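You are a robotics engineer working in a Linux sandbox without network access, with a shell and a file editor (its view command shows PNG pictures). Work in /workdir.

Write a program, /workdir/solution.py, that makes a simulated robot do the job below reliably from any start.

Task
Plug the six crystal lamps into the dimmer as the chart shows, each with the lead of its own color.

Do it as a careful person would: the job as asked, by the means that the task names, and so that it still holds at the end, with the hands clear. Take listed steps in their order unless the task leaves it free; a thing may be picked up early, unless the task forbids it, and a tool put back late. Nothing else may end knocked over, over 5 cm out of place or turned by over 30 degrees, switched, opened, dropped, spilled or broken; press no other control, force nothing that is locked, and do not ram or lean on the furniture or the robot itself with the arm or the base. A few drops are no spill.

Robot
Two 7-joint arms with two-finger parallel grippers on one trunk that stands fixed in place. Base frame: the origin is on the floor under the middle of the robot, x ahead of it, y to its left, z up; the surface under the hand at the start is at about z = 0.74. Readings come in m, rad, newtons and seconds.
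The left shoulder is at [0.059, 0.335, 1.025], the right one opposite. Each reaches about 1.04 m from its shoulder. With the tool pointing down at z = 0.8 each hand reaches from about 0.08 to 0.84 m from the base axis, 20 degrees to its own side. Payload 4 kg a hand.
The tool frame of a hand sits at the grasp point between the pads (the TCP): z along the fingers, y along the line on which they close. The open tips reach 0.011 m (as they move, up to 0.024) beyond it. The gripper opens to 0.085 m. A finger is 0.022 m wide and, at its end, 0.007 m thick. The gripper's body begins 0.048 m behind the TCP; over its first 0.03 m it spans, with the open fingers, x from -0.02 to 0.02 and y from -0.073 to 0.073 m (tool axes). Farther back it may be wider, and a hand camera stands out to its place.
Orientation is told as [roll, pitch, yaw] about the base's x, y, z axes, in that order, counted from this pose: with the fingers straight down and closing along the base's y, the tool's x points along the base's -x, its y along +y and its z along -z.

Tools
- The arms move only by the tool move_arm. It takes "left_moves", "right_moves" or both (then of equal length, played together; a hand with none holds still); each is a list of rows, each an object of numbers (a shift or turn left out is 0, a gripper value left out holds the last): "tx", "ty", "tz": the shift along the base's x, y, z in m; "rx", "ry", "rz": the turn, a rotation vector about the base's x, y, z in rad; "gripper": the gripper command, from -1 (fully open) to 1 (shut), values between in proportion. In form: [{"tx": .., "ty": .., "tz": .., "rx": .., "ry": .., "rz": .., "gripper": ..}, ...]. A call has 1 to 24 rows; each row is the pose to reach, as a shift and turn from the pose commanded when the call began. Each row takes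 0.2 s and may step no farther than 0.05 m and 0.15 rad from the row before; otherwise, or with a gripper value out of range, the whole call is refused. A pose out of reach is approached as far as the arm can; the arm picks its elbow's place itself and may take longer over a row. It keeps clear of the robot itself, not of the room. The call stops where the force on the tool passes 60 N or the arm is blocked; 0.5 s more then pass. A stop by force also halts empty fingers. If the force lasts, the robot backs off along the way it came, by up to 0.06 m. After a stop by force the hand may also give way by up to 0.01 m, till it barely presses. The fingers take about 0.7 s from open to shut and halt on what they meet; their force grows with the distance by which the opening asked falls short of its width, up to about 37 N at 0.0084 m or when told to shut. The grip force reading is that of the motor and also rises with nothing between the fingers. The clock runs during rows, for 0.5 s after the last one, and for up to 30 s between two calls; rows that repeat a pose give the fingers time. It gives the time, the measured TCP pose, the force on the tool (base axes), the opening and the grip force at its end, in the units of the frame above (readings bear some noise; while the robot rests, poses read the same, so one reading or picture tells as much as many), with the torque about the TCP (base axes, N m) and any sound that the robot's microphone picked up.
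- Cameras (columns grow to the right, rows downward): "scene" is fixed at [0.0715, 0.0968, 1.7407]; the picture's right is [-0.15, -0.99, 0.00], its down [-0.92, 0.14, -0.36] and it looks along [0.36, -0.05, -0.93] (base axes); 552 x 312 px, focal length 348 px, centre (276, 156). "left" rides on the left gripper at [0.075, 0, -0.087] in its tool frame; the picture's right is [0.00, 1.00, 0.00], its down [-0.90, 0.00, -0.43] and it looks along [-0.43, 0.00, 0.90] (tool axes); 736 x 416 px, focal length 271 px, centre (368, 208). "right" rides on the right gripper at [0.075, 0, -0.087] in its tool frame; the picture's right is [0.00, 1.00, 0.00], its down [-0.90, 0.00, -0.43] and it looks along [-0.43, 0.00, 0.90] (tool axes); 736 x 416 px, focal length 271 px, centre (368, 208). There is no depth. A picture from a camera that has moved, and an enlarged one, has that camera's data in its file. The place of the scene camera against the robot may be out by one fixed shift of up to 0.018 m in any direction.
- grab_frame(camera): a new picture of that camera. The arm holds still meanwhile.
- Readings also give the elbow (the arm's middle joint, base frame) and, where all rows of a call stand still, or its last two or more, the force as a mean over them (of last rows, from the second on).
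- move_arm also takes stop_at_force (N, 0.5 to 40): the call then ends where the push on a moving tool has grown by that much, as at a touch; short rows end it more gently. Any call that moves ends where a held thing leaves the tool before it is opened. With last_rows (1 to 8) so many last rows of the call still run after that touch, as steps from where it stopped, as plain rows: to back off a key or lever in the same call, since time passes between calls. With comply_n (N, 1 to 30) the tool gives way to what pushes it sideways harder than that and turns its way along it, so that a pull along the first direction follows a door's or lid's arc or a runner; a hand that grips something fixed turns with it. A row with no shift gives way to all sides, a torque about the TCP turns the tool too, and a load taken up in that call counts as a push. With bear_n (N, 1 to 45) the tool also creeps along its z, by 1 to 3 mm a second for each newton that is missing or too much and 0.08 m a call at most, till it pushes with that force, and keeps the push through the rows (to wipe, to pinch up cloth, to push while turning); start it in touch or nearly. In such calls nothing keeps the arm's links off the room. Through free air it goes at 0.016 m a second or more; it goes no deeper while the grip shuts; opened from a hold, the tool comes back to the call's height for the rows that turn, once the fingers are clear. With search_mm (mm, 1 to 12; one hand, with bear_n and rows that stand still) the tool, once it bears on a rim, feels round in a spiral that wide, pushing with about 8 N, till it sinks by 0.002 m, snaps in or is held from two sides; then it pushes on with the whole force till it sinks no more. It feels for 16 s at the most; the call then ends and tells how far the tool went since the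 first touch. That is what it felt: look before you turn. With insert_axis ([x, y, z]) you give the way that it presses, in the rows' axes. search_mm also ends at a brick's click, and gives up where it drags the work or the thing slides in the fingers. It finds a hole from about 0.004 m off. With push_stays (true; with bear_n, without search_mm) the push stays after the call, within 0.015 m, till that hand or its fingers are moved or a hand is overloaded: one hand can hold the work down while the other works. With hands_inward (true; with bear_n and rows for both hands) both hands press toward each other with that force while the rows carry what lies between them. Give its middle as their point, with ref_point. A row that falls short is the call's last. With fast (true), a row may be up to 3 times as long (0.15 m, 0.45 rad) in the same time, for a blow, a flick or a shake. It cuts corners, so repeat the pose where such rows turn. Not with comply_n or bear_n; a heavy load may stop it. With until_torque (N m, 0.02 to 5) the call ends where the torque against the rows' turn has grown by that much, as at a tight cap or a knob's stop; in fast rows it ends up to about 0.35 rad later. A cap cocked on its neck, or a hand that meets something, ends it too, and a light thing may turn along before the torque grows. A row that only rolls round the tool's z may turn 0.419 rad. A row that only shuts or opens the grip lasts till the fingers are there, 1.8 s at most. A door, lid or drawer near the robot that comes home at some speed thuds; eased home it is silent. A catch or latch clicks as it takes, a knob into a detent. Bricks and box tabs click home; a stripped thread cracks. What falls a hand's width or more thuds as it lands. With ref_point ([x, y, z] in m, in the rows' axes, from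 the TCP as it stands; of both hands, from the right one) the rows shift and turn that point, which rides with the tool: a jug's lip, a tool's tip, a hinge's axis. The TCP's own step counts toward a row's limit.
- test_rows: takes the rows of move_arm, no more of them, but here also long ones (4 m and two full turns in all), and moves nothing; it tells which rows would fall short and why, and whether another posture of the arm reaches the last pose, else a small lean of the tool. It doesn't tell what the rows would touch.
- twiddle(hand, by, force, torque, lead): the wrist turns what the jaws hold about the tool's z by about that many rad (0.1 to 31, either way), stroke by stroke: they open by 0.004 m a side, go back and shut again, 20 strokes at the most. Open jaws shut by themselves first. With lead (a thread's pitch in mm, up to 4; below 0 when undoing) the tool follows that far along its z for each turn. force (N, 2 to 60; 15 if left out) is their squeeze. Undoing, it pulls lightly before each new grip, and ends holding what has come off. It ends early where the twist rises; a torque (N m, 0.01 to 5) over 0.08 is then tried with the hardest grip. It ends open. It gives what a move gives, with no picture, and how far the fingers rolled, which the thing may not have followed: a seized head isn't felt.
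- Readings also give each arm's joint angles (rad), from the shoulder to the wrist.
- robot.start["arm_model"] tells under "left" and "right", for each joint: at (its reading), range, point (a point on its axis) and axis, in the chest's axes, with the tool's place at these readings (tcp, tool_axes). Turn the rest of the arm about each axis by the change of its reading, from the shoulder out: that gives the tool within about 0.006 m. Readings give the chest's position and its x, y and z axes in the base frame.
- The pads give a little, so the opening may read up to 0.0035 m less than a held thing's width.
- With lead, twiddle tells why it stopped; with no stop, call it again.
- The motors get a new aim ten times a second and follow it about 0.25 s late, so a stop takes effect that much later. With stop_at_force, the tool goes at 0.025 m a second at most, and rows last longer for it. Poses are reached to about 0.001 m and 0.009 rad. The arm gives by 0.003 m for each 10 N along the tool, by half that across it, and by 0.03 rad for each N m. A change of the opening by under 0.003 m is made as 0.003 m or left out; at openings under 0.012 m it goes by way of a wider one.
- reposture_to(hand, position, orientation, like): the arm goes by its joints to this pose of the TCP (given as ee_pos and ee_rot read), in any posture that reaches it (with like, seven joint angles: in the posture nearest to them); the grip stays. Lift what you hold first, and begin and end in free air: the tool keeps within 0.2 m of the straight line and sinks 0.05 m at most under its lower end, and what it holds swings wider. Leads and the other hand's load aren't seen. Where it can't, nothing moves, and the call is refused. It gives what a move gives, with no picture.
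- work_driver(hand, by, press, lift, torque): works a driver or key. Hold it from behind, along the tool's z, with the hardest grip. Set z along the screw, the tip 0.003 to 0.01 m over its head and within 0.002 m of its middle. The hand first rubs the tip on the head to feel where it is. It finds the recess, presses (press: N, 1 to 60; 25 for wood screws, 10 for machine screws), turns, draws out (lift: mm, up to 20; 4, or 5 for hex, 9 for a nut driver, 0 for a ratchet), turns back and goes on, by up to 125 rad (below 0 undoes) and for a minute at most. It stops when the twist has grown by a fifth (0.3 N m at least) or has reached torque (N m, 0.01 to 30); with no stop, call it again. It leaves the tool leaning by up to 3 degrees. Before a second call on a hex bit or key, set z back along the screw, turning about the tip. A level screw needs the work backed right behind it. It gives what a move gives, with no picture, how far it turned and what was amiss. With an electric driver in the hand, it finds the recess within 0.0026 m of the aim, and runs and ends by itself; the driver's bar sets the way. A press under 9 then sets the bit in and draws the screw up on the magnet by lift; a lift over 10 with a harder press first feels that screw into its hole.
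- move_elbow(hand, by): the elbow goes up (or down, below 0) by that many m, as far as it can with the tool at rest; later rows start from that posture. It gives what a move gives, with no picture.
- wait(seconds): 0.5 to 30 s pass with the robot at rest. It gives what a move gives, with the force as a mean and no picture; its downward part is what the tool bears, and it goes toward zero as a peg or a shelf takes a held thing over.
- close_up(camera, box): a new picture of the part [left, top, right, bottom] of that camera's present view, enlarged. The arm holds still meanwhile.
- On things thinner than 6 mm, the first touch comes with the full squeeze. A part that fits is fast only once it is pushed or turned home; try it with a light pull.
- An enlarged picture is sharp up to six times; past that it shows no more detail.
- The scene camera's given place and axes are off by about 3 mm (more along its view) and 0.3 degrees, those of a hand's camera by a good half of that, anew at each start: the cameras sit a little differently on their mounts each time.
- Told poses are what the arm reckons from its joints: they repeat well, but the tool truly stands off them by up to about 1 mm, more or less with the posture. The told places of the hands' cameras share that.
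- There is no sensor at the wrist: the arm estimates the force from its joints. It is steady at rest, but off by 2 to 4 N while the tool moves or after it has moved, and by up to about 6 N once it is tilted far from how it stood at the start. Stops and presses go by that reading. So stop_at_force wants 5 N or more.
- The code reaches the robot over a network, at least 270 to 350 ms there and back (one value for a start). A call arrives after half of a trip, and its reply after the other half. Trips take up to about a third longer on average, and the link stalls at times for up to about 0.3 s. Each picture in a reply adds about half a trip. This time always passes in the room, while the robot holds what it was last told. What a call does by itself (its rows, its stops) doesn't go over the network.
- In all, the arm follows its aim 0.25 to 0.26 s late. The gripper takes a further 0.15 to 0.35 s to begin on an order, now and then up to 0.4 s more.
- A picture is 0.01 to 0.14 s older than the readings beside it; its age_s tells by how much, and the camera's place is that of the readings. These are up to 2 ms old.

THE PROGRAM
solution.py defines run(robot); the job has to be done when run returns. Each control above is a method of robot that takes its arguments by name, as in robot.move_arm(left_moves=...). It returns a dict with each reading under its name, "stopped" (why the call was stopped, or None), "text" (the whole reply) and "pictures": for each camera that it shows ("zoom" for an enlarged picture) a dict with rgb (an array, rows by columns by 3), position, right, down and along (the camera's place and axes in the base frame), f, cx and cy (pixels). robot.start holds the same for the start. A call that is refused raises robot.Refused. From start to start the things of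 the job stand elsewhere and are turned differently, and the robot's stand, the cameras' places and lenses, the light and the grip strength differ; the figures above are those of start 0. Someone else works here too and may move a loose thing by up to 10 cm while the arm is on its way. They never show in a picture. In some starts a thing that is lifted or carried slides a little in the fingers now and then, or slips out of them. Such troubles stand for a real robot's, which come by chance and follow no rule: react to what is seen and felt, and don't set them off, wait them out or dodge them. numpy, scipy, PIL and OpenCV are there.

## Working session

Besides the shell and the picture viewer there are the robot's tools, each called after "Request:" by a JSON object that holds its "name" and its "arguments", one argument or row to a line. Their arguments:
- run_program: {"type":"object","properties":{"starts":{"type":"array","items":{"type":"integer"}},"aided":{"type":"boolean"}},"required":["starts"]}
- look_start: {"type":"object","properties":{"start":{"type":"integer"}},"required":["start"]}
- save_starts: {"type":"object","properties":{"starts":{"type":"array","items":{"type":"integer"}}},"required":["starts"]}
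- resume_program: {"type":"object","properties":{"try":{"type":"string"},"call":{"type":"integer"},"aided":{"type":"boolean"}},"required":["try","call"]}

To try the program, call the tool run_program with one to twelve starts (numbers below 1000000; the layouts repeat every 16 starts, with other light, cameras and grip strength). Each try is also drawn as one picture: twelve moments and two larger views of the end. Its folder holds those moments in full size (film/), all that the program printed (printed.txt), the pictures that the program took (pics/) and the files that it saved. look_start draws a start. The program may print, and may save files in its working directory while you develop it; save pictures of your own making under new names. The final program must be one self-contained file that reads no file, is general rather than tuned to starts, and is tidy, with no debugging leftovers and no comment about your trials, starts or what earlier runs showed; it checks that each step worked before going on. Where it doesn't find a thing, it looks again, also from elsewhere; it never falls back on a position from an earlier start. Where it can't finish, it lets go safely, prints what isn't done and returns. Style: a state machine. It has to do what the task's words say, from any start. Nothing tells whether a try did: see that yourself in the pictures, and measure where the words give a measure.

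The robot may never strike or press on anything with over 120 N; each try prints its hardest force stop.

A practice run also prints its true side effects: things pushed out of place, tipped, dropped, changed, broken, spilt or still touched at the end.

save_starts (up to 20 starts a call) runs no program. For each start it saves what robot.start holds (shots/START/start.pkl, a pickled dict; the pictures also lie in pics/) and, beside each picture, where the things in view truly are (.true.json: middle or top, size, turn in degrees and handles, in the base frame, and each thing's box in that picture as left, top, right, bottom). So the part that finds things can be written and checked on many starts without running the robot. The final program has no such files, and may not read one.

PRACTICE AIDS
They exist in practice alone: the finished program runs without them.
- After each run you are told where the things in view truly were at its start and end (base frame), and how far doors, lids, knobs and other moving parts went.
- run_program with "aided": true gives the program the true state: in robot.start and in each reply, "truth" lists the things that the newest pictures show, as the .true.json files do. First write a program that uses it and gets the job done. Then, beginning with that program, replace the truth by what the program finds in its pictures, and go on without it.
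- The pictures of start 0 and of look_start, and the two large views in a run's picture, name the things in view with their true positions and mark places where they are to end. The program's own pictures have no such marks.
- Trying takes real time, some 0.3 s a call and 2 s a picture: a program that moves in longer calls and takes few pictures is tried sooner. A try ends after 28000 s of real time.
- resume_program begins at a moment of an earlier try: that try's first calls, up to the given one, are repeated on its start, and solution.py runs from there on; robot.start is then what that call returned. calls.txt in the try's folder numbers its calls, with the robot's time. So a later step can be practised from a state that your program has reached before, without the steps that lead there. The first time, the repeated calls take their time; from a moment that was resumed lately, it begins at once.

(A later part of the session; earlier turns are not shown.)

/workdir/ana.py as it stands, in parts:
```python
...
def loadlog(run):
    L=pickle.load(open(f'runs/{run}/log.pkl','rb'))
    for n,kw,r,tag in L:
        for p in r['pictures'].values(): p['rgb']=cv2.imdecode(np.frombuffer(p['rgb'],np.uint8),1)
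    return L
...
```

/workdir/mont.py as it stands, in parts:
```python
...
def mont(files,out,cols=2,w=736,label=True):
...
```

View /workdir/v/m.png

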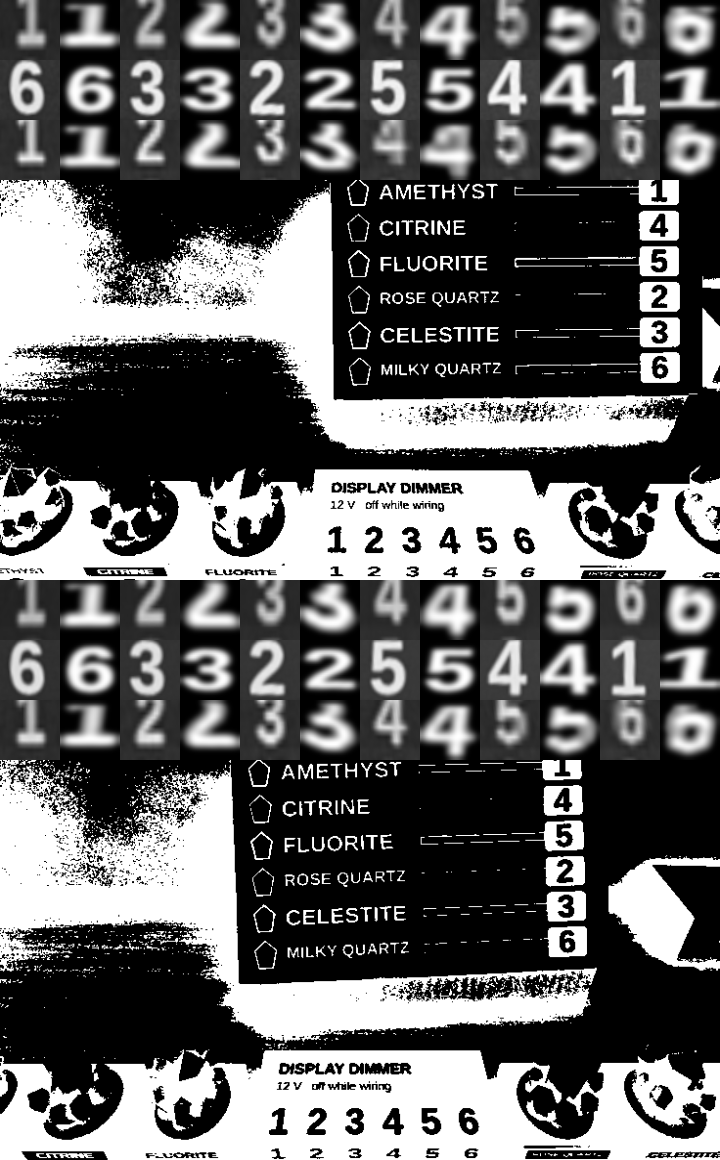

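```bash
cd /workdir && ls && ls src runs && cat src/a_base.py src/b_rings.py
```

```text
ana.py
arms_dev.py
ba.py
col.py
collect.py
devwrap.py
explore_lib.py
mont.py
pics
runs
shots
solution.py
src
start0
t.py
t_survey.py
v
runs:
002_start0
003_start0
004_start0
005_start0
005_start1
005_start4
006_start0
007_start0
009_start1
009_start16
009_start2
009_start20
009_start3
009_start5
009_start6
009_start7
010_start1

src:
a_base.py
b_rings.py
c_survey.py
"""Plug six crystal lamps into a dimmer as the chart shows, each with the lead of its own colour."""
import cv2
import numpy as np
from scipy.ndimage import map_coordinates
from scipy.optimize import least_squares, linear_sum_assignment, minimize
from scipy.spatial.transform import Rotation

HANDS = ("left", "right")
SIDE = {"left": 1.0, "right": -1.0}
X, Y, Z = np.eye(3)

TABLE_Z = 0.74
SOCKET_HEIGHT = 0.030
RING_RADIUS = 0.010

COLOURS = ("purple", "yellow", "green", "pink", "blue", "white")
PALETTE = np.array([[0.42, 0.25, 0.68], [0.95, 0.75, 0.12], [0.22, 0.62, 0.38],
                    [0.98, 0.52, 0.68], [0.15, 0.28, 0.75], [1.0, 1.0, 1.0]])


def orientation(pitch=0.0, yaw=0.0, roll=0.0):
    """The tool's axes as columns. With a pitch below zero the fingers point forward."""
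    return Rotation.from_euler("xyz", [roll, pitch, yaw]).as_matrix() @ np.diag([-1.0, 1.0, -1.0])


def heading(yaw):
    return np.array([np.cos(yaw), np.sin(yaw), 0.0])


def wrap(angle):
    return (angle + np.pi) % (2 * np.pi) - np.pi


class View:
    """A picture with its camera's pose, corrected by the error of the camera's mount."""

    def __init__(self, picture, mount=np.zeros(6)):
        self.picture = picture
        self.rgb = picture["rgb"]
        told = np.column_stack([picture["right"], picture["down"], picture["along"]])
        self.origin = np.asarray(picture["position"]) + told @ mount[:3]
        self.axes = told @ Rotation.from_rotvec(mount[3:]).as_matrix()
        self.f = picture["f"]
        self.centre = np.array([picture["cx"], picture["cy"]]) - 0.5

    def project(self, points):
        local = (np.asarray(points) - self.origin) @ self.axes
        return self.centre + self.f * local[..., :2] / np.maximum(local[..., 2:], 1e-3)

    def rectify(self, corner, across, down, size):
        """The picture laid on a plane, and where it is valid. One pixel steps by across or down."""
        columns, rows = np.meshgrid(np.arange(size[0]), np.arange(size[1]))
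        uv = self.project(corner + columns[..., None] * across + rows[..., None] * down).astype(np.float32)
        valid = ((uv >= 0) & (uv <= np.array(self.rgb.shape[1::-1]) - 1)).all(axis=-1)
        image = cv2.remap(self.rgb, uv[..., 0], uv[..., 1], cv2.INTER_LINEAR)
        return image.astype(np.float32), valid

    def ground(self, height, corner, size, step):
        """The picture laid on a level plane: rows run along x and columns along y."""
        return self.rectify(np.array([corner[0], corner[1], height]), Y * step, X * step, size)

    def clear_of_fingers(self, points):
        """Which points lie in the picture, and in that part of it which the fingers never cover."""
        uv = self.project(points)
        inside = ((uv >= 0) & (uv <= np.array(self.rgb.shape[1::-1]) - 1)).all(axis=-1)
        return inside & (uv[..., 1] - self.centre[1] < 0.07 * self.f)


def ring_peaks(view, face_x, socket_z, reach):
    """Matches of a socket's light ring on the plane x = face_x, within reach of that height: (match, point)."""
    step, half = 0.0008, 16
    radius = np.hypot(*np.mgrid[-half:half + 1, -half:half + 1]) * step
    template = cv2.GaussianBlur(((radius > 0.0038) & (radius < RING_RADIUS)).astype(np.float32), (0, 0), 1.0)
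    margin = half + int(reach / step)
    corner = np.array([face_x, -0.6, socket_z - margin * step])
    image, valid = view.rectify(corner, Y * step, Z * step, (1500, 2 * margin + 1))
    match = cv2.matchTemplate(image[..., 2].copy(), template, cv2.TM_CCOEFF_NORMED)
    whole = cv2.erode(valid.astype(np.uint8), np.ones(template.shape, np.uint8))[half:-half, half:-half]
    match[whole == 0] = 0
    rows, columns = np.nonzero((match > 0.7) & (match == cv2.dilate(match, np.ones((21, 21), np.uint8))))
    return [(match[r, c], corner + ((c + half) * Y + (r + half) * Z) * step) for r, c in zip(rows, columns)]


def face_distance(view, socket_z):
    """How far ahead the row of sockets stands, or None."""
    distances = np.arange(0.40, 0.72, 0.003)
    scores = [sum(match - 0.65 for match, _ in ring_peaks(view, x, socket_z, 0.001)) for x in distances]
    return distances[np.argmax(scores)] if max(scores) > 0.5 else None
```

```bash
cd /workdir && cat src/c_survey.py && cat devwrap.py arms_dev.py collect.py ana.py t_survey.py mont.py
```

```text
def ring_pixel(view, point):
    """Where the middle of the ring near that point lies in the picture, from its outer edge; None if it is covered."""
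    blue = view.rgb[..., 2].astype(np.float32)
    angles = np.linspace(0, 2 * np.pi, 48, endpoint=False)
    radii = np.arange(0.0065, 0.0135, 0.0001)
    spokes = np.outer(np.cos(angles), Y) + np.outer(np.sin(angles), Z)
    basis = np.column_stack([np.ones_like(angles), spokes[:, 1:]])
    for _ in range(3):
        uv = view.project(point + radii[None, :, None] * spokes[:, None])
        profile = map_coordinates(blue, [uv[..., 1], uv[..., 0]], order=1, mode="nearest")
        fall = -np.gradient(cv2.GaussianBlur(profile, (15, 1), 3), axis=1)
        weight = np.clip(fall - 0.5 * fall.max(axis=1, keepdims=True), 1e-9, None)
        edge = weight @ radii / weight.sum(axis=1)
        circle = np.linalg.lstsq(basis, edge, rcond=None)[0]
        point = point + circle[1] * Y + circle[2] * Z
    return view.project(point) if np.std(edge - basis @ circle) < 0.0004 else None


def locate_sockets(pictures, face_x):
    """From pictures of the row, given as (hand, picture): its sockets from left to right, and the mounts' errors."""
    socket_z = TABLE_Z + SOCKET_HEIGHT
    sightings = []
    for hand, picture in pictures:
        view = View(picture)
        for match, point in ring_peaks(view, face_x, socket_z, 0.012):
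            pixel = ring_pixel(view, point) if match > 0.85 else None
            if pixel is not None:
                sightings.append((point[1], hand, picture, pixel))
    sightings.sort(key=lambda sighting: -sighting[0])
    groups = []
    for sighting in sightings:
        if not groups or groups[-1][-1][0] - sighting[0] > 0.010:
            groups.append([])
        groups[-1].append(sighting)
    groups = [group for group in groups if len(group) >= 2]
    if len(groups) != 2 * len(COLOURS):
        return None

    def unpack(values):
        x, slant, z = values[12:15]
        return np.array([[x + slant * y, y, z] for y in values[15:]]), dict(zip(HANDS, values[:12].reshape(2, 6)))

    def misses(values):
        sockets, mounts = unpack(values)
        pixels = [View(picture, mounts[hand]).project(socket) - pixel
                  for socket, group in zip(sockets, groups) for _, hand, picture, pixel in group]
        return np.concatenate([np.ravel(pixels), values[:12] * 80])

    guess = np.concatenate([np.zeros(12), [face_x, 0, socket_z], [np.median([s[0] for s in g]) for g in groups]])
    fit = least_squares(misses, guess, x_scale=0.001, loss="soft_l1", f_scale=0.4)
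    return unpack(fit.x) if np.median(np.abs(fit.fun)) < 0.6 else None


def split_row(sockets):
    """The dimmer's ports are the closest run of sockets. The others belong to the lamps."""
    count = len(COLOURS)
    first = min(range(count + 1), key=lambda i: sockets[i, 1] - sockets[i + count - 1, 1])
    return sockets[first:first + count], np.concatenate([sockets[:first], sockets[first + count:]])


def tint(rgb):
    """Colours, given as parts of white, as two log ratios of hue and a lightly weighted brightness."""
    red, green, blue = np.moveaxis(np.log(np.asarray(rgb) + 0.08), -1, 0)
    return np.stack([red - green, blue - green, 0.2 * (red + green + blue)], axis=-1)


def pair_up(cost, margin):
    """The cheapest pairing of rows with columns, or None unless every other is dearer by the margin."""
    rows, columns = linear_sum_assignment(cost)
    for row, column in zip(rows, columns):
        barred = cost.copy()
        barred[row, column] = 1e6
        if barred[linear_sum_assignment(barred)].sum() < cost[rows, columns].sum() + margin:
            return None
    return columns


def name_colours(samples):
    """The names of six sampled colours, each name used once; None if that isn't clear."""
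    cost = np.linalg.norm(tint(samples)[:, None] - tint(PALETTE)[None], axis=-1)
    order = pair_up(cost, 0.2)
    return None if order is None else [COLOURS[i] for i in order]


def lamp_colours(views, lamps):
    """Each lamp's colour, from the label above its socket against the socket's light ring."""
    samples = []
    for socket in lamps:
        seen = []
        for view in views:
            if view.clear_of_fingers(socket + np.array([[0, -0.03, 0.026], [0, 0.03, 0.026], [0, 0, -0.01]])).all():
                label, _ = view.rectify(socket + [0, -0.03, 0.0135], Y * 0.001, Z * 0.001, (61, 12))
                ring, _ = view.rectify(socket + [0, -0.002, 0.006], Y * 0.001, Z * 0.001, (5, 3))
                seen.append(np.median(label, axis=(0, 1)) / np.maximum(np.median(ring, axis=(0, 1)), 1))
        if not seen:
            return None
        samples.append(np.median(seen, axis=0))
    return name_colours(samples)


def glyph(patch):
    """The light digit in an upright grey patch, brought to a standard place, size and slant; None if there is none."""
    low, high = np.percentile(patch, [15, 97])
    level = np.clip((patch - low) / max(high - low, 1.0), 0, 1)
    count, labels, stats, _ = cv2.connectedComponentsWithStats((level > 0.5).astype(np.uint8))
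    if count < 2:
        return None
    largest = labels == 1 + np.argmax(stats[1:, cv2.CC_STAT_AREA])
    level = (level * cv2.dilate(largest.astype(np.uint8), np.ones((5, 5), np.uint8))).astype(np.float32)
    moments = cv2.moments(level)
    middle = np.array([moments["m10"], moments["m01"]]) / moments["m00"]
    spread = np.array([[moments["mu20"], moments["mu11"]], [moments["mu11"], moments["mu02"]]]) / moments["m00"]
    scale = np.linalg.cholesky(spread[::-1, ::-1] + 0.1 * np.eye(2))[::-1, ::-1] / 7
    shape = cv2.warpAffine(level, np.column_stack([scale, middle - scale @ [16, 16]]), (33, 33),
                           flags=cv2.INTER_LINEAR | cv2.WARP_INVERSE_MAP)
    shape = cv2.GaussianBlur(shape, (0, 0), 1.2).ravel()
    return (shape - shape.mean()) / np.linalg.norm(shape - shape.mean())


def port_digits(view, ports):
    """The digit that is printed above each port."""
    step = 0.0004
    return [glyph(view.rectify(port + [0, 0.013, 0.029], -Y * step, -Z * step, (65, 46))[0].mean(axis=2))
            for port in ports]


def chart_badges(rgb):
    """The chart's column of dark number badges, each as its middle and its half sides (right and down)."""
    bright = cv2.GaussianBlur(rgb.max(axis=2), (0, 0), 0.6)
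    for part in (0.5, 0.42, 0.58, 0.35):
        dark = (bright < part * np.percentile(bright, 95)).astype(np.uint8)
        dark = cv2.morphologyEx(dark, cv2.MORPH_OPEN, np.ones((2, 2), np.uint8))
        outlines, family = cv2.findContours(dark, cv2.RETR_CCOMP, cv2.CHAIN_APPROX_NONE)
        badges = []
        for outline, (_, _, child, parent) in zip(outlines, family[0] if outlines else []):
            area = cv2.contourArea(outline)
            if parent >= 0 or child < 0 or not 200 < area < 12000:
                continue
            corners = cv2.boxPoints(cv2.minAreaRect(outline))
            right, down = sorted(np.diff(corners[:3], axis=0) / 2, key=lambda half: -abs(half[0]))
            wide, high = np.linalg.norm(right), np.linalg.norm(down)
            if area > 3.2 * wide * high and 1.0 < wide / high < 2.0:
                badges.append((corners.mean(axis=0), right * np.sign(right[0]), down * np.sign(down[1])))
        if len(badges) == len(COLOURS):
            return badges
    return []


def read_chart(view, digits):
    """For each colour, the index of the port whose digit the chart shows beside that colour's bar; or None."""
    upright = np.ascontiguousarray(view.rgb[::-1, ::-1])
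    badges = chart_badges(upright)
    if not badges or any(digit is None for digit in digits):
        return None

    def patch(badge, across, down):
        middle, right, below = badge
        grid = (middle + across[None, :, None] * right + down[:, None, None] * below).astype(np.float32)
        return cv2.remap(upright, grid[..., 0], grid[..., 1], cv2.INTER_LINEAR).astype(np.float32)

    shown, bars = [], []
    for badge in badges:
        shown.append(glyph(patch(badge, np.linspace(-0.7, 0.7, 52), np.linspace(-0.85, 0.85, 48)).mean(axis=2)))
        beside = patch(badge, np.linspace(-3.0, -1.4, 12), np.linspace(-0.9, 0.9, 30)).reshape(-1, 3)
        beside /= np.maximum(np.percentile(beside, 75, axis=0), 1)
        bars.append(np.median(beside[np.argsort(np.ptp(beside, axis=1))[-50:]], axis=0))
    if any(digit is None for digit in shown):
        return None
    colours, ports = name_colours(bars), pair_up(1 - np.array(shown) @ np.array(digits).T, 0.08)
    return None if colours is None or ports is None else dict(zip(colours, ports))

# ---------------- development only ----------------
import pickle as _pk, time as _tm
class _Log:
    def __init__(s,robot):
        s._r=robot; s.start=robot.start; s.Refused=robot.Refused; s.log=[]; s.truth=robot.start.get('truth'); s.tag=None; s.n=0
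    def __getattr__(s,name):
        def call(**kw):
            r=getattr(s._r,name)(**kw); s.n+=1
            q={k:v for k,v in r.items() if k!='pictures'}
            q['pictures']={c:{k:(v if k!='rgb' else cv2.imencode('.png',v)[1].tobytes()) for k,v in p.items()} for c,p in r.get('pictures',{}).items()}
            s.truth=r.get('truth',s.truth); s.log.append((name,kw,q,s.tag)); return r
        return call
    def save(s): _pk.dump(s.log,open('log.pkl','wb'))
class Arms:
    def __init__(s,robot):
        s.r=robot; s.last=robot.start; s.cmd={}
        for h in HANDS: s.sync(h)
    def sync(s,h):
        r,p,y=s.last[h+'_ee_rot']; s.cmd[h]=(np.array(s.last[h+'_ee_pos']),orientation(p,y,r))
    def go(s,h,p,R,g=None):
        p=np.array(p,float); p0,Ra=s.cmd[h]; rv=Rotation.from_matrix(R@Ra.T).as_rotvec(); d=p-p0
        n=max(1,int(np.ceil(max(np.linalg.norm(d)/0.045,np.linalg.norm(rv)/0.14))))
        rows=[dict(zip(('tx','ty','tz','rx','ry','rz'),map(float,np.r_[d,rv]*i/n))) for i in range(1,n+1)]
        if g is not None: rows[0]['gripper']=g
        s.last=r=s.r.move_arm(**{h+'_moves':rows}); s.cmd[h]=(p,R)
        ex=[l for l in r['text'].split('\n') if not (l.startswith(('left_','right_','time','chest')) or 'joints allow' in l)]
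        ex=[e for e in ex if 'so far' not in e]; print(h[0],np.round(p,2),np.round(r[h+'_ee_rot'][1:],2),np.round(r[h+'_joint angles'],2),np.round(r[h+'_elbow'],2),r['time'],ex or '')
        if ex: s.sync(h)
class Arms:
    def __init__(s,robot):
        s.r=robot; s.last=robot.start; s.cmd={}
        for h in HANDS: s.sync(h)
    def sync(s,h):
        r,p,y=s.last[h+'_ee_rot']; s.cmd[h]=(np.array(s.last[h+'_ee_pos']),orientation(p,y,r))
    def go(s,h,p,R,g=None):
        p=np.array(p,float); p0,Ra=s.cmd[h]; rv=Rotation.from_matrix(R@Ra.T).as_rotvec(); d=p-p0
        n=max(1,int(np.ceil(max(np.linalg.norm(d)/0.045,np.linalg.norm(rv)/0.14))))
        rows=[dict(zip(('tx','ty','tz','rx','ry','rz'),map(float,np.r_[d,rv]*i/n))) for i in range(1,n+1)]
        if g is not None: rows[0]['gripper']=g
        s.last=r=s.r.move_arm(**{h+'_moves':rows}); s.cmd[h]=(p,R)
        ex=[l for l in r['text'].split('\n') if not (l.startswith(('left_','right_','time','chest')) or 'joints allow' in l)]
        if ex: print(h,p,ex); s.sync(h)
def run(robot):
    robot=_Log(robot); A=Arms(robot)
    def shot(h,tag,box=None):
        robot.tag=(h,tag)
        r=robot.grab_frame(camera=h) if box is None else robot.close_up(camera=h,box=box)
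        robot.tag=None; return View(list(r['pictures'].values())[0])
    def park(h): A.go(h,[0.50,0.36*SIDE[h],1.0],orientation())
    for h in HANDS: park(h)
    for h in HANDS:
        s=SIDE[h]
        if h=='left':
            A.go(h,[0.44,0.0,1.22],orientation(-0.6)); shot(h,'chartfull'); shot(h,'chart',[168,20,568,246])
        A.go(h,[0.42,0.06*s,0.95],orientation(-0.6)); v=shot(h,'first')
        F=face_distance(v,0.77); c=-0.03
        for p,pitch,yaw in [([F-0.10,0.02*s,0.83],-0.5,0),([F-0.10,0.10*s,0.84],-0.4,0.5*s),([F-0.08,0.16*s,0.85],-0.3,-0.5*s),([F-0.07,0.26*s,0.83],-0.3,0),([F-0.07,0.2*s,0.83],0.1,0)]:
            A.go(h,np.array(p)+[0,c,0],orientation(pitch,yaw)); shot(h,'survey')
        A.go(h,[0.45,0.2*s,0.98],orientation(0.25)); shot(h,'over')
        T=[t for t in robot.truth if 'plug' in t['name'] and t['centre'][1]*s>-0.05]
        for t in T[::2]:
            ce=np.array(t['centre']); yaw=np.radians(t['yaw']+90); R=orientation(-0.15,yaw)
            A.go(h,ce+[0,0,0.05]-R[:,2]*0.024,R,g=0.3); shot(h,'near')
        A.go(h,[0.45,0.25*s,0.95],orientation(),g=-1); park(h)
    robot.save()
import pickle,numpy as np,cv2,json
def load(run): return pickle.load(open(f'{run}/log.pkl','rb'))
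def pics(log): return [p for t,r in log for c,p in r.get('pictures',{}).items()]
def pic(path):
    p=json.load(open(path+'.json')); p={k:(np.array(v) if isinstance(v,list) else v) for k,v in p.items()}
    p['rgb']=cv2.imread(path+'.png')[:,:,::-1].copy(); return p
def ray(p,u,v):
    d=p['along']+p['right']*(u-p['cx'])/p['f']+p['down']*(v-p['cy'])/p['f']; return d/np.linalg.norm(d)
def proj(p,X):
    d=np.asarray(X)-p['position']; z=d@p['along']
    return np.stack([p['cx']+p['f']*(d@p['right'])/z,p['cy']+p['f']*(d@p['down'])/z],-1)
def tri(obs):
    A=np.zeros((3,3));b=np.zeros(3)
    for p,u,v in obs:
        d=ray(p,u,v);M=np.eye(3)-np.outer(d,d);A+=M;b+=M@p['position']
    X=np.linalg.solve(A,b); return X,[np.round(proj(p,X)-[u,v],1).tolist() for p,u,v in obs]
def rect(p,o,a,b,w,h,res):
    i,j=np.meshgrid(np.arange(w),np.arange(h))
    X=np.array(o)+i[...,None]*res*np.array(a)+j[...,None]*res*np.array(b)
    uv=proj(p,X).astype(np.float32)
    return cv2.remap(p['rgb'],uv[...,0]-.5,uv[...,1]-.5,cv2.INTER_CUBIC)
def loadlog(run):
    L=pickle.load(open(f'runs/{run}/log.pkl','rb'))
    for n,kw,r,tag in L:
        for p in r['pictures'].values(): p['rgb']=cv2.imdecode(np.frombuffer(p['rgb'],np.uint8),1)
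    return L
def extra(r): return [l for l in r['text'].split('\n') if not (l.startswith(('left_','right_','time','chest','stops so','hardest')) or 'joints allow' in l)]
import glob,time
exec(''.join(open(f).read() for f in sorted(glob.glob('src/[abc]_*.py'))))
from ana import loadlog
np.set_printoptions(precision=4,suppress=True,linewidth=200)
_pu=pair_up
def pair_up(cost,margin):
    r,c=linear_sum_assignment(cost); m=[]
    for a,b in zip(r,c):
        k=cost.copy();k[a,b]=1e6;m.append(k[linear_sum_assignment(k)].sum()-cost[r,c].sum())
    print('   margin %.2f worst %.2f'%(min(m),cost[r,c].max()),end=''); return _pu(cost,margin)
_nc=name_colours; S=[]
def name_colours(s):
    n=_nc(s)
    if n: S.append([s[n.index(c)] for c in COLOURS])
    return n
for s in (16,1,2,3,20,5,6,7):
    L=[(tag,list(r['pictures'].values())[0]) for n,kw,r,tag in loadlog(f'009_start{s}') if tag]
    P=[(t[0],p) for t,p in L if t[1] in('first','survey')]
    t=time.time(); F=face_distance(View(P[0][1]),0.77); res=locate_sockets(P,F)
    if res is None: print(s,"FAIL"); continue
    so,mo=res
    ports,lamps=split_row(so)
    print(s,so[0],so[-1],ports.mean(0),np.round(mo['left']*1000,1),np.round(mo['right']*1000,1),round(time.time()-t,1))
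    V=[View(p,mo[h]) for h,p in P]
    print(lamp_colours(V,lamps))
    dg=port_digits(V[0],ports)
    for t,p in L:
        if t[1].startswith('chart'): print(t[1],{k:int(v)+1 for k,v in (read_chart(View(p),dg) or {}).items()})
    import pickle; pickle.dump((so,mo),open(f'runs/009_start{s}/cal.pkl','wb'))
print(np.median(S[0::3],0),np.median(S[2::3],0))
import sys,cv2,numpy as np
def mont(files,out,cols=2,w=736,label=True):
    ims=[]
    for f in files:
        im=cv2.imread(f) if isinstance(f,str) else f
        h=int(round(w*416/736)); sc=min(w/im.shape[1],h/im.shape[0])
        im2=cv2.resize(im,None,fx=sc,fy=sc,interpolation=cv2.INTER_AREA if sc<1 else cv2.INTER_CUBIC)
        c=np.zeros((h,w,3),np.uint8); c[:im2.shape[0],:im2.shape[1]]=im2[:h,:w]
        if label and isinstance(f,str): cv2.putText(c,f.split('/')[-1][:-4],(4,16),0,0.5,(0,255,255),1)
        ims.append(c)
    while len(ims)%cols: ims.append(np.zeros_like(ims[0]))
    cv2.imwrite(out,np.vstack([np.hstack(ims[i:i+cols]) for i in range(0,len(ims),cols)]))
if __name__=='__main__':
    mont(sys.argv[4:],sys.argv[1],int(sys.argv[2]),int(sys.argv[3]))
```

View /workdir/start0/pics/000_scene.png

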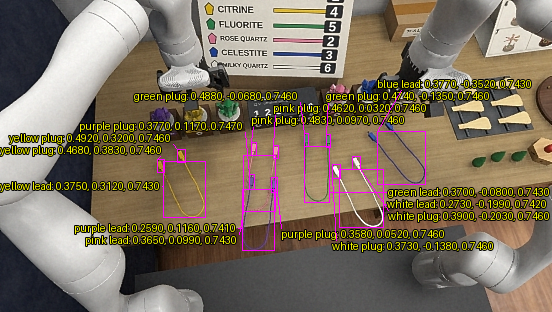

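```bash
cd /workdir && cat > t.py <<'EOF'
from ana import *
from mont import mont
L=loadlog('009_start1')
ims=[list(r['pictures'].values())[0]['rgb'][:,:,::-1] for n,kw,r,tag in L if tag and tag[1] in('over','near','first')]
print([tag for n,kw,r,tag in L if tag])
mont(ims[:6],'v/a.png',2,736)
for n,kw,r,tag in L:
    if tag and tag[1]=='over':
        for t in r['truth']: print(t)
        break
EOF
python3 t.py
```

```text
[('left', 'chartfull'), ('left', 'chart'), ('left', 'first'), ('left', 'survey'), ('left', 'survey'), ('left', 'survey'), ('left', 'survey'), ('left', 'survey'), ('left', 'over'), ('left', 'near'), ('left', 'near'), ('right', 'first'), ('right', 'survey'), ('right', 'survey'), ('right', 'survey'), ('right', 'survey'), ('right', 'survey'), ('right', 'over'), ('right', 'near'), ('right', 'near'), ('right', 'near')]
{'name': 'yellow lead', 'centre': [0.332, 0.317, 0.743], 'corners': [[0.26, 0.32, 0.742], [0.406, 0.252, 0.746], [0.43, 0.315, 0.746], [0.273, 0.362, 0.742]], 'top_z': 0.747}
{'name': 'yellow plug', 'centre': [0.45, 0.308, 0.746], 'size': [0.013, 0.013, 0.046], 'yaw': -111.0, 'tilt': 90, 'foot_top_z': [0.74, 0.753]}
{'name': 'yellow plug', 'centre': [0.425, 0.244, 0.746], 'size': [0.013, 0.013, 0.046], 'yaw': -111.0, 'tilt': 90, 'foot_top_z': [0.74, 0.753]}
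{'name': 'purple lead', 'centre': [0.286, 0.19, 0.743], 'corners': [[0.214, 0.194, 0.742], [0.358, 0.123, 0.746], [0.384, 0.186, 0.746], [0.228, 0.235, 0.742]], 'top_z': 0.747}
{'name': 'purple plug', 'centre': [0.403, 0.178, 0.746], 'size': [0.013, 0.013, 0.046], 'yaw': -112.0, 'tilt': 90, 'foot_top_z': [0.74, 0.753]}
{'name': 'purple plug', 'centre': [0.377, 0.115, 0.746], 'size': [0.013, 0.013, 0.046], 'yaw': -112.0, 'tilt': 90, 'foot_top_z': [0.74, 0.753]}
{'name': 'pink lead', 'centre': [0.265, -0.059, 0.744], 'corners': [[0.198, -0.063, 0.742], [0.344, -0.121, 0.746], [0.363, -0.052, 0.746], [0.206, -0.014, 0.742]], 'top_z': 0.747}
{'name': 'pink plug', 'centre': [0.383, -0.057, 0.746], 'size': [0.013, 0.013, 0.046], 'yaw': -105.0, 'tilt': 90, 'foot_top_z': [0.74, 0.753]}
{'name': 'pink plug', 'centre': [0.363, -0.127, 0.747], 'size': [0.013, 0.013, 0.046], 'yaw': -107.0, 'tilt': 90, 'foot_top_z': [0.74, 0.753]}
{'name': 'green lead', 'centre': [0.333, -0.134, 0.743], 'corners': [[0.261, -0.154, 0.742], [0.425, -0.178, 0.746], [0.423, -0.106, 0.746], [0.269, -0.106, 0.742]], 'top_z': 0.747}
{'name': 'green plug', 'centre': [0.446, -0.18, 0.746], 'size': [0.013, 0.013, 0.046], 'yaw': -96.0, 'tilt': 90, 'foot_top_z': [0.74, 0.753]}
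{'name': 'green plug', 'centre': [0.443, -0.111, 0.746], 'size': [0.013, 0.013, 0.046], 'yaw': -104.0, 'tilt': 90, 'foot_top_z': [0.74, 0.753]}
{'name': 'white lead', 'centre': [0.295, -0.285, 0.743], 'corners': [[0.227, -0.265, 0.742], [0.223, -0.309, 0.742], [0.389, -0.315, 0.746], [0.386, -0.247, 0.746]], 'top_z': 0.747}
{'name': 'white plug', 'centre': [0.409, -0.315, 0.746], 'size': [0.013, 0.013, 0.046], 'yaw': -88.0, 'tilt': 90, 'foot_top_z': [0.74, 0.753]}
{'name': 'white plug', 'centre': [0.407, -0.247, 0.746], 'size': [0.013, 0.013, 0.046], 'yaw': -88.0, 'tilt': 90, 'foot_top_z': [0.74, 0.753]}
{'name': 'blue lead', 'centre': [0.302, -0.442, 0.743], 'corners': [[0.226, -0.442, 0.742], [0.248, -0.485, 0.742], [0.4, -0.449, 0.746], [0.381, -0.384, 0.746]], 'top_z': 0.747}
```

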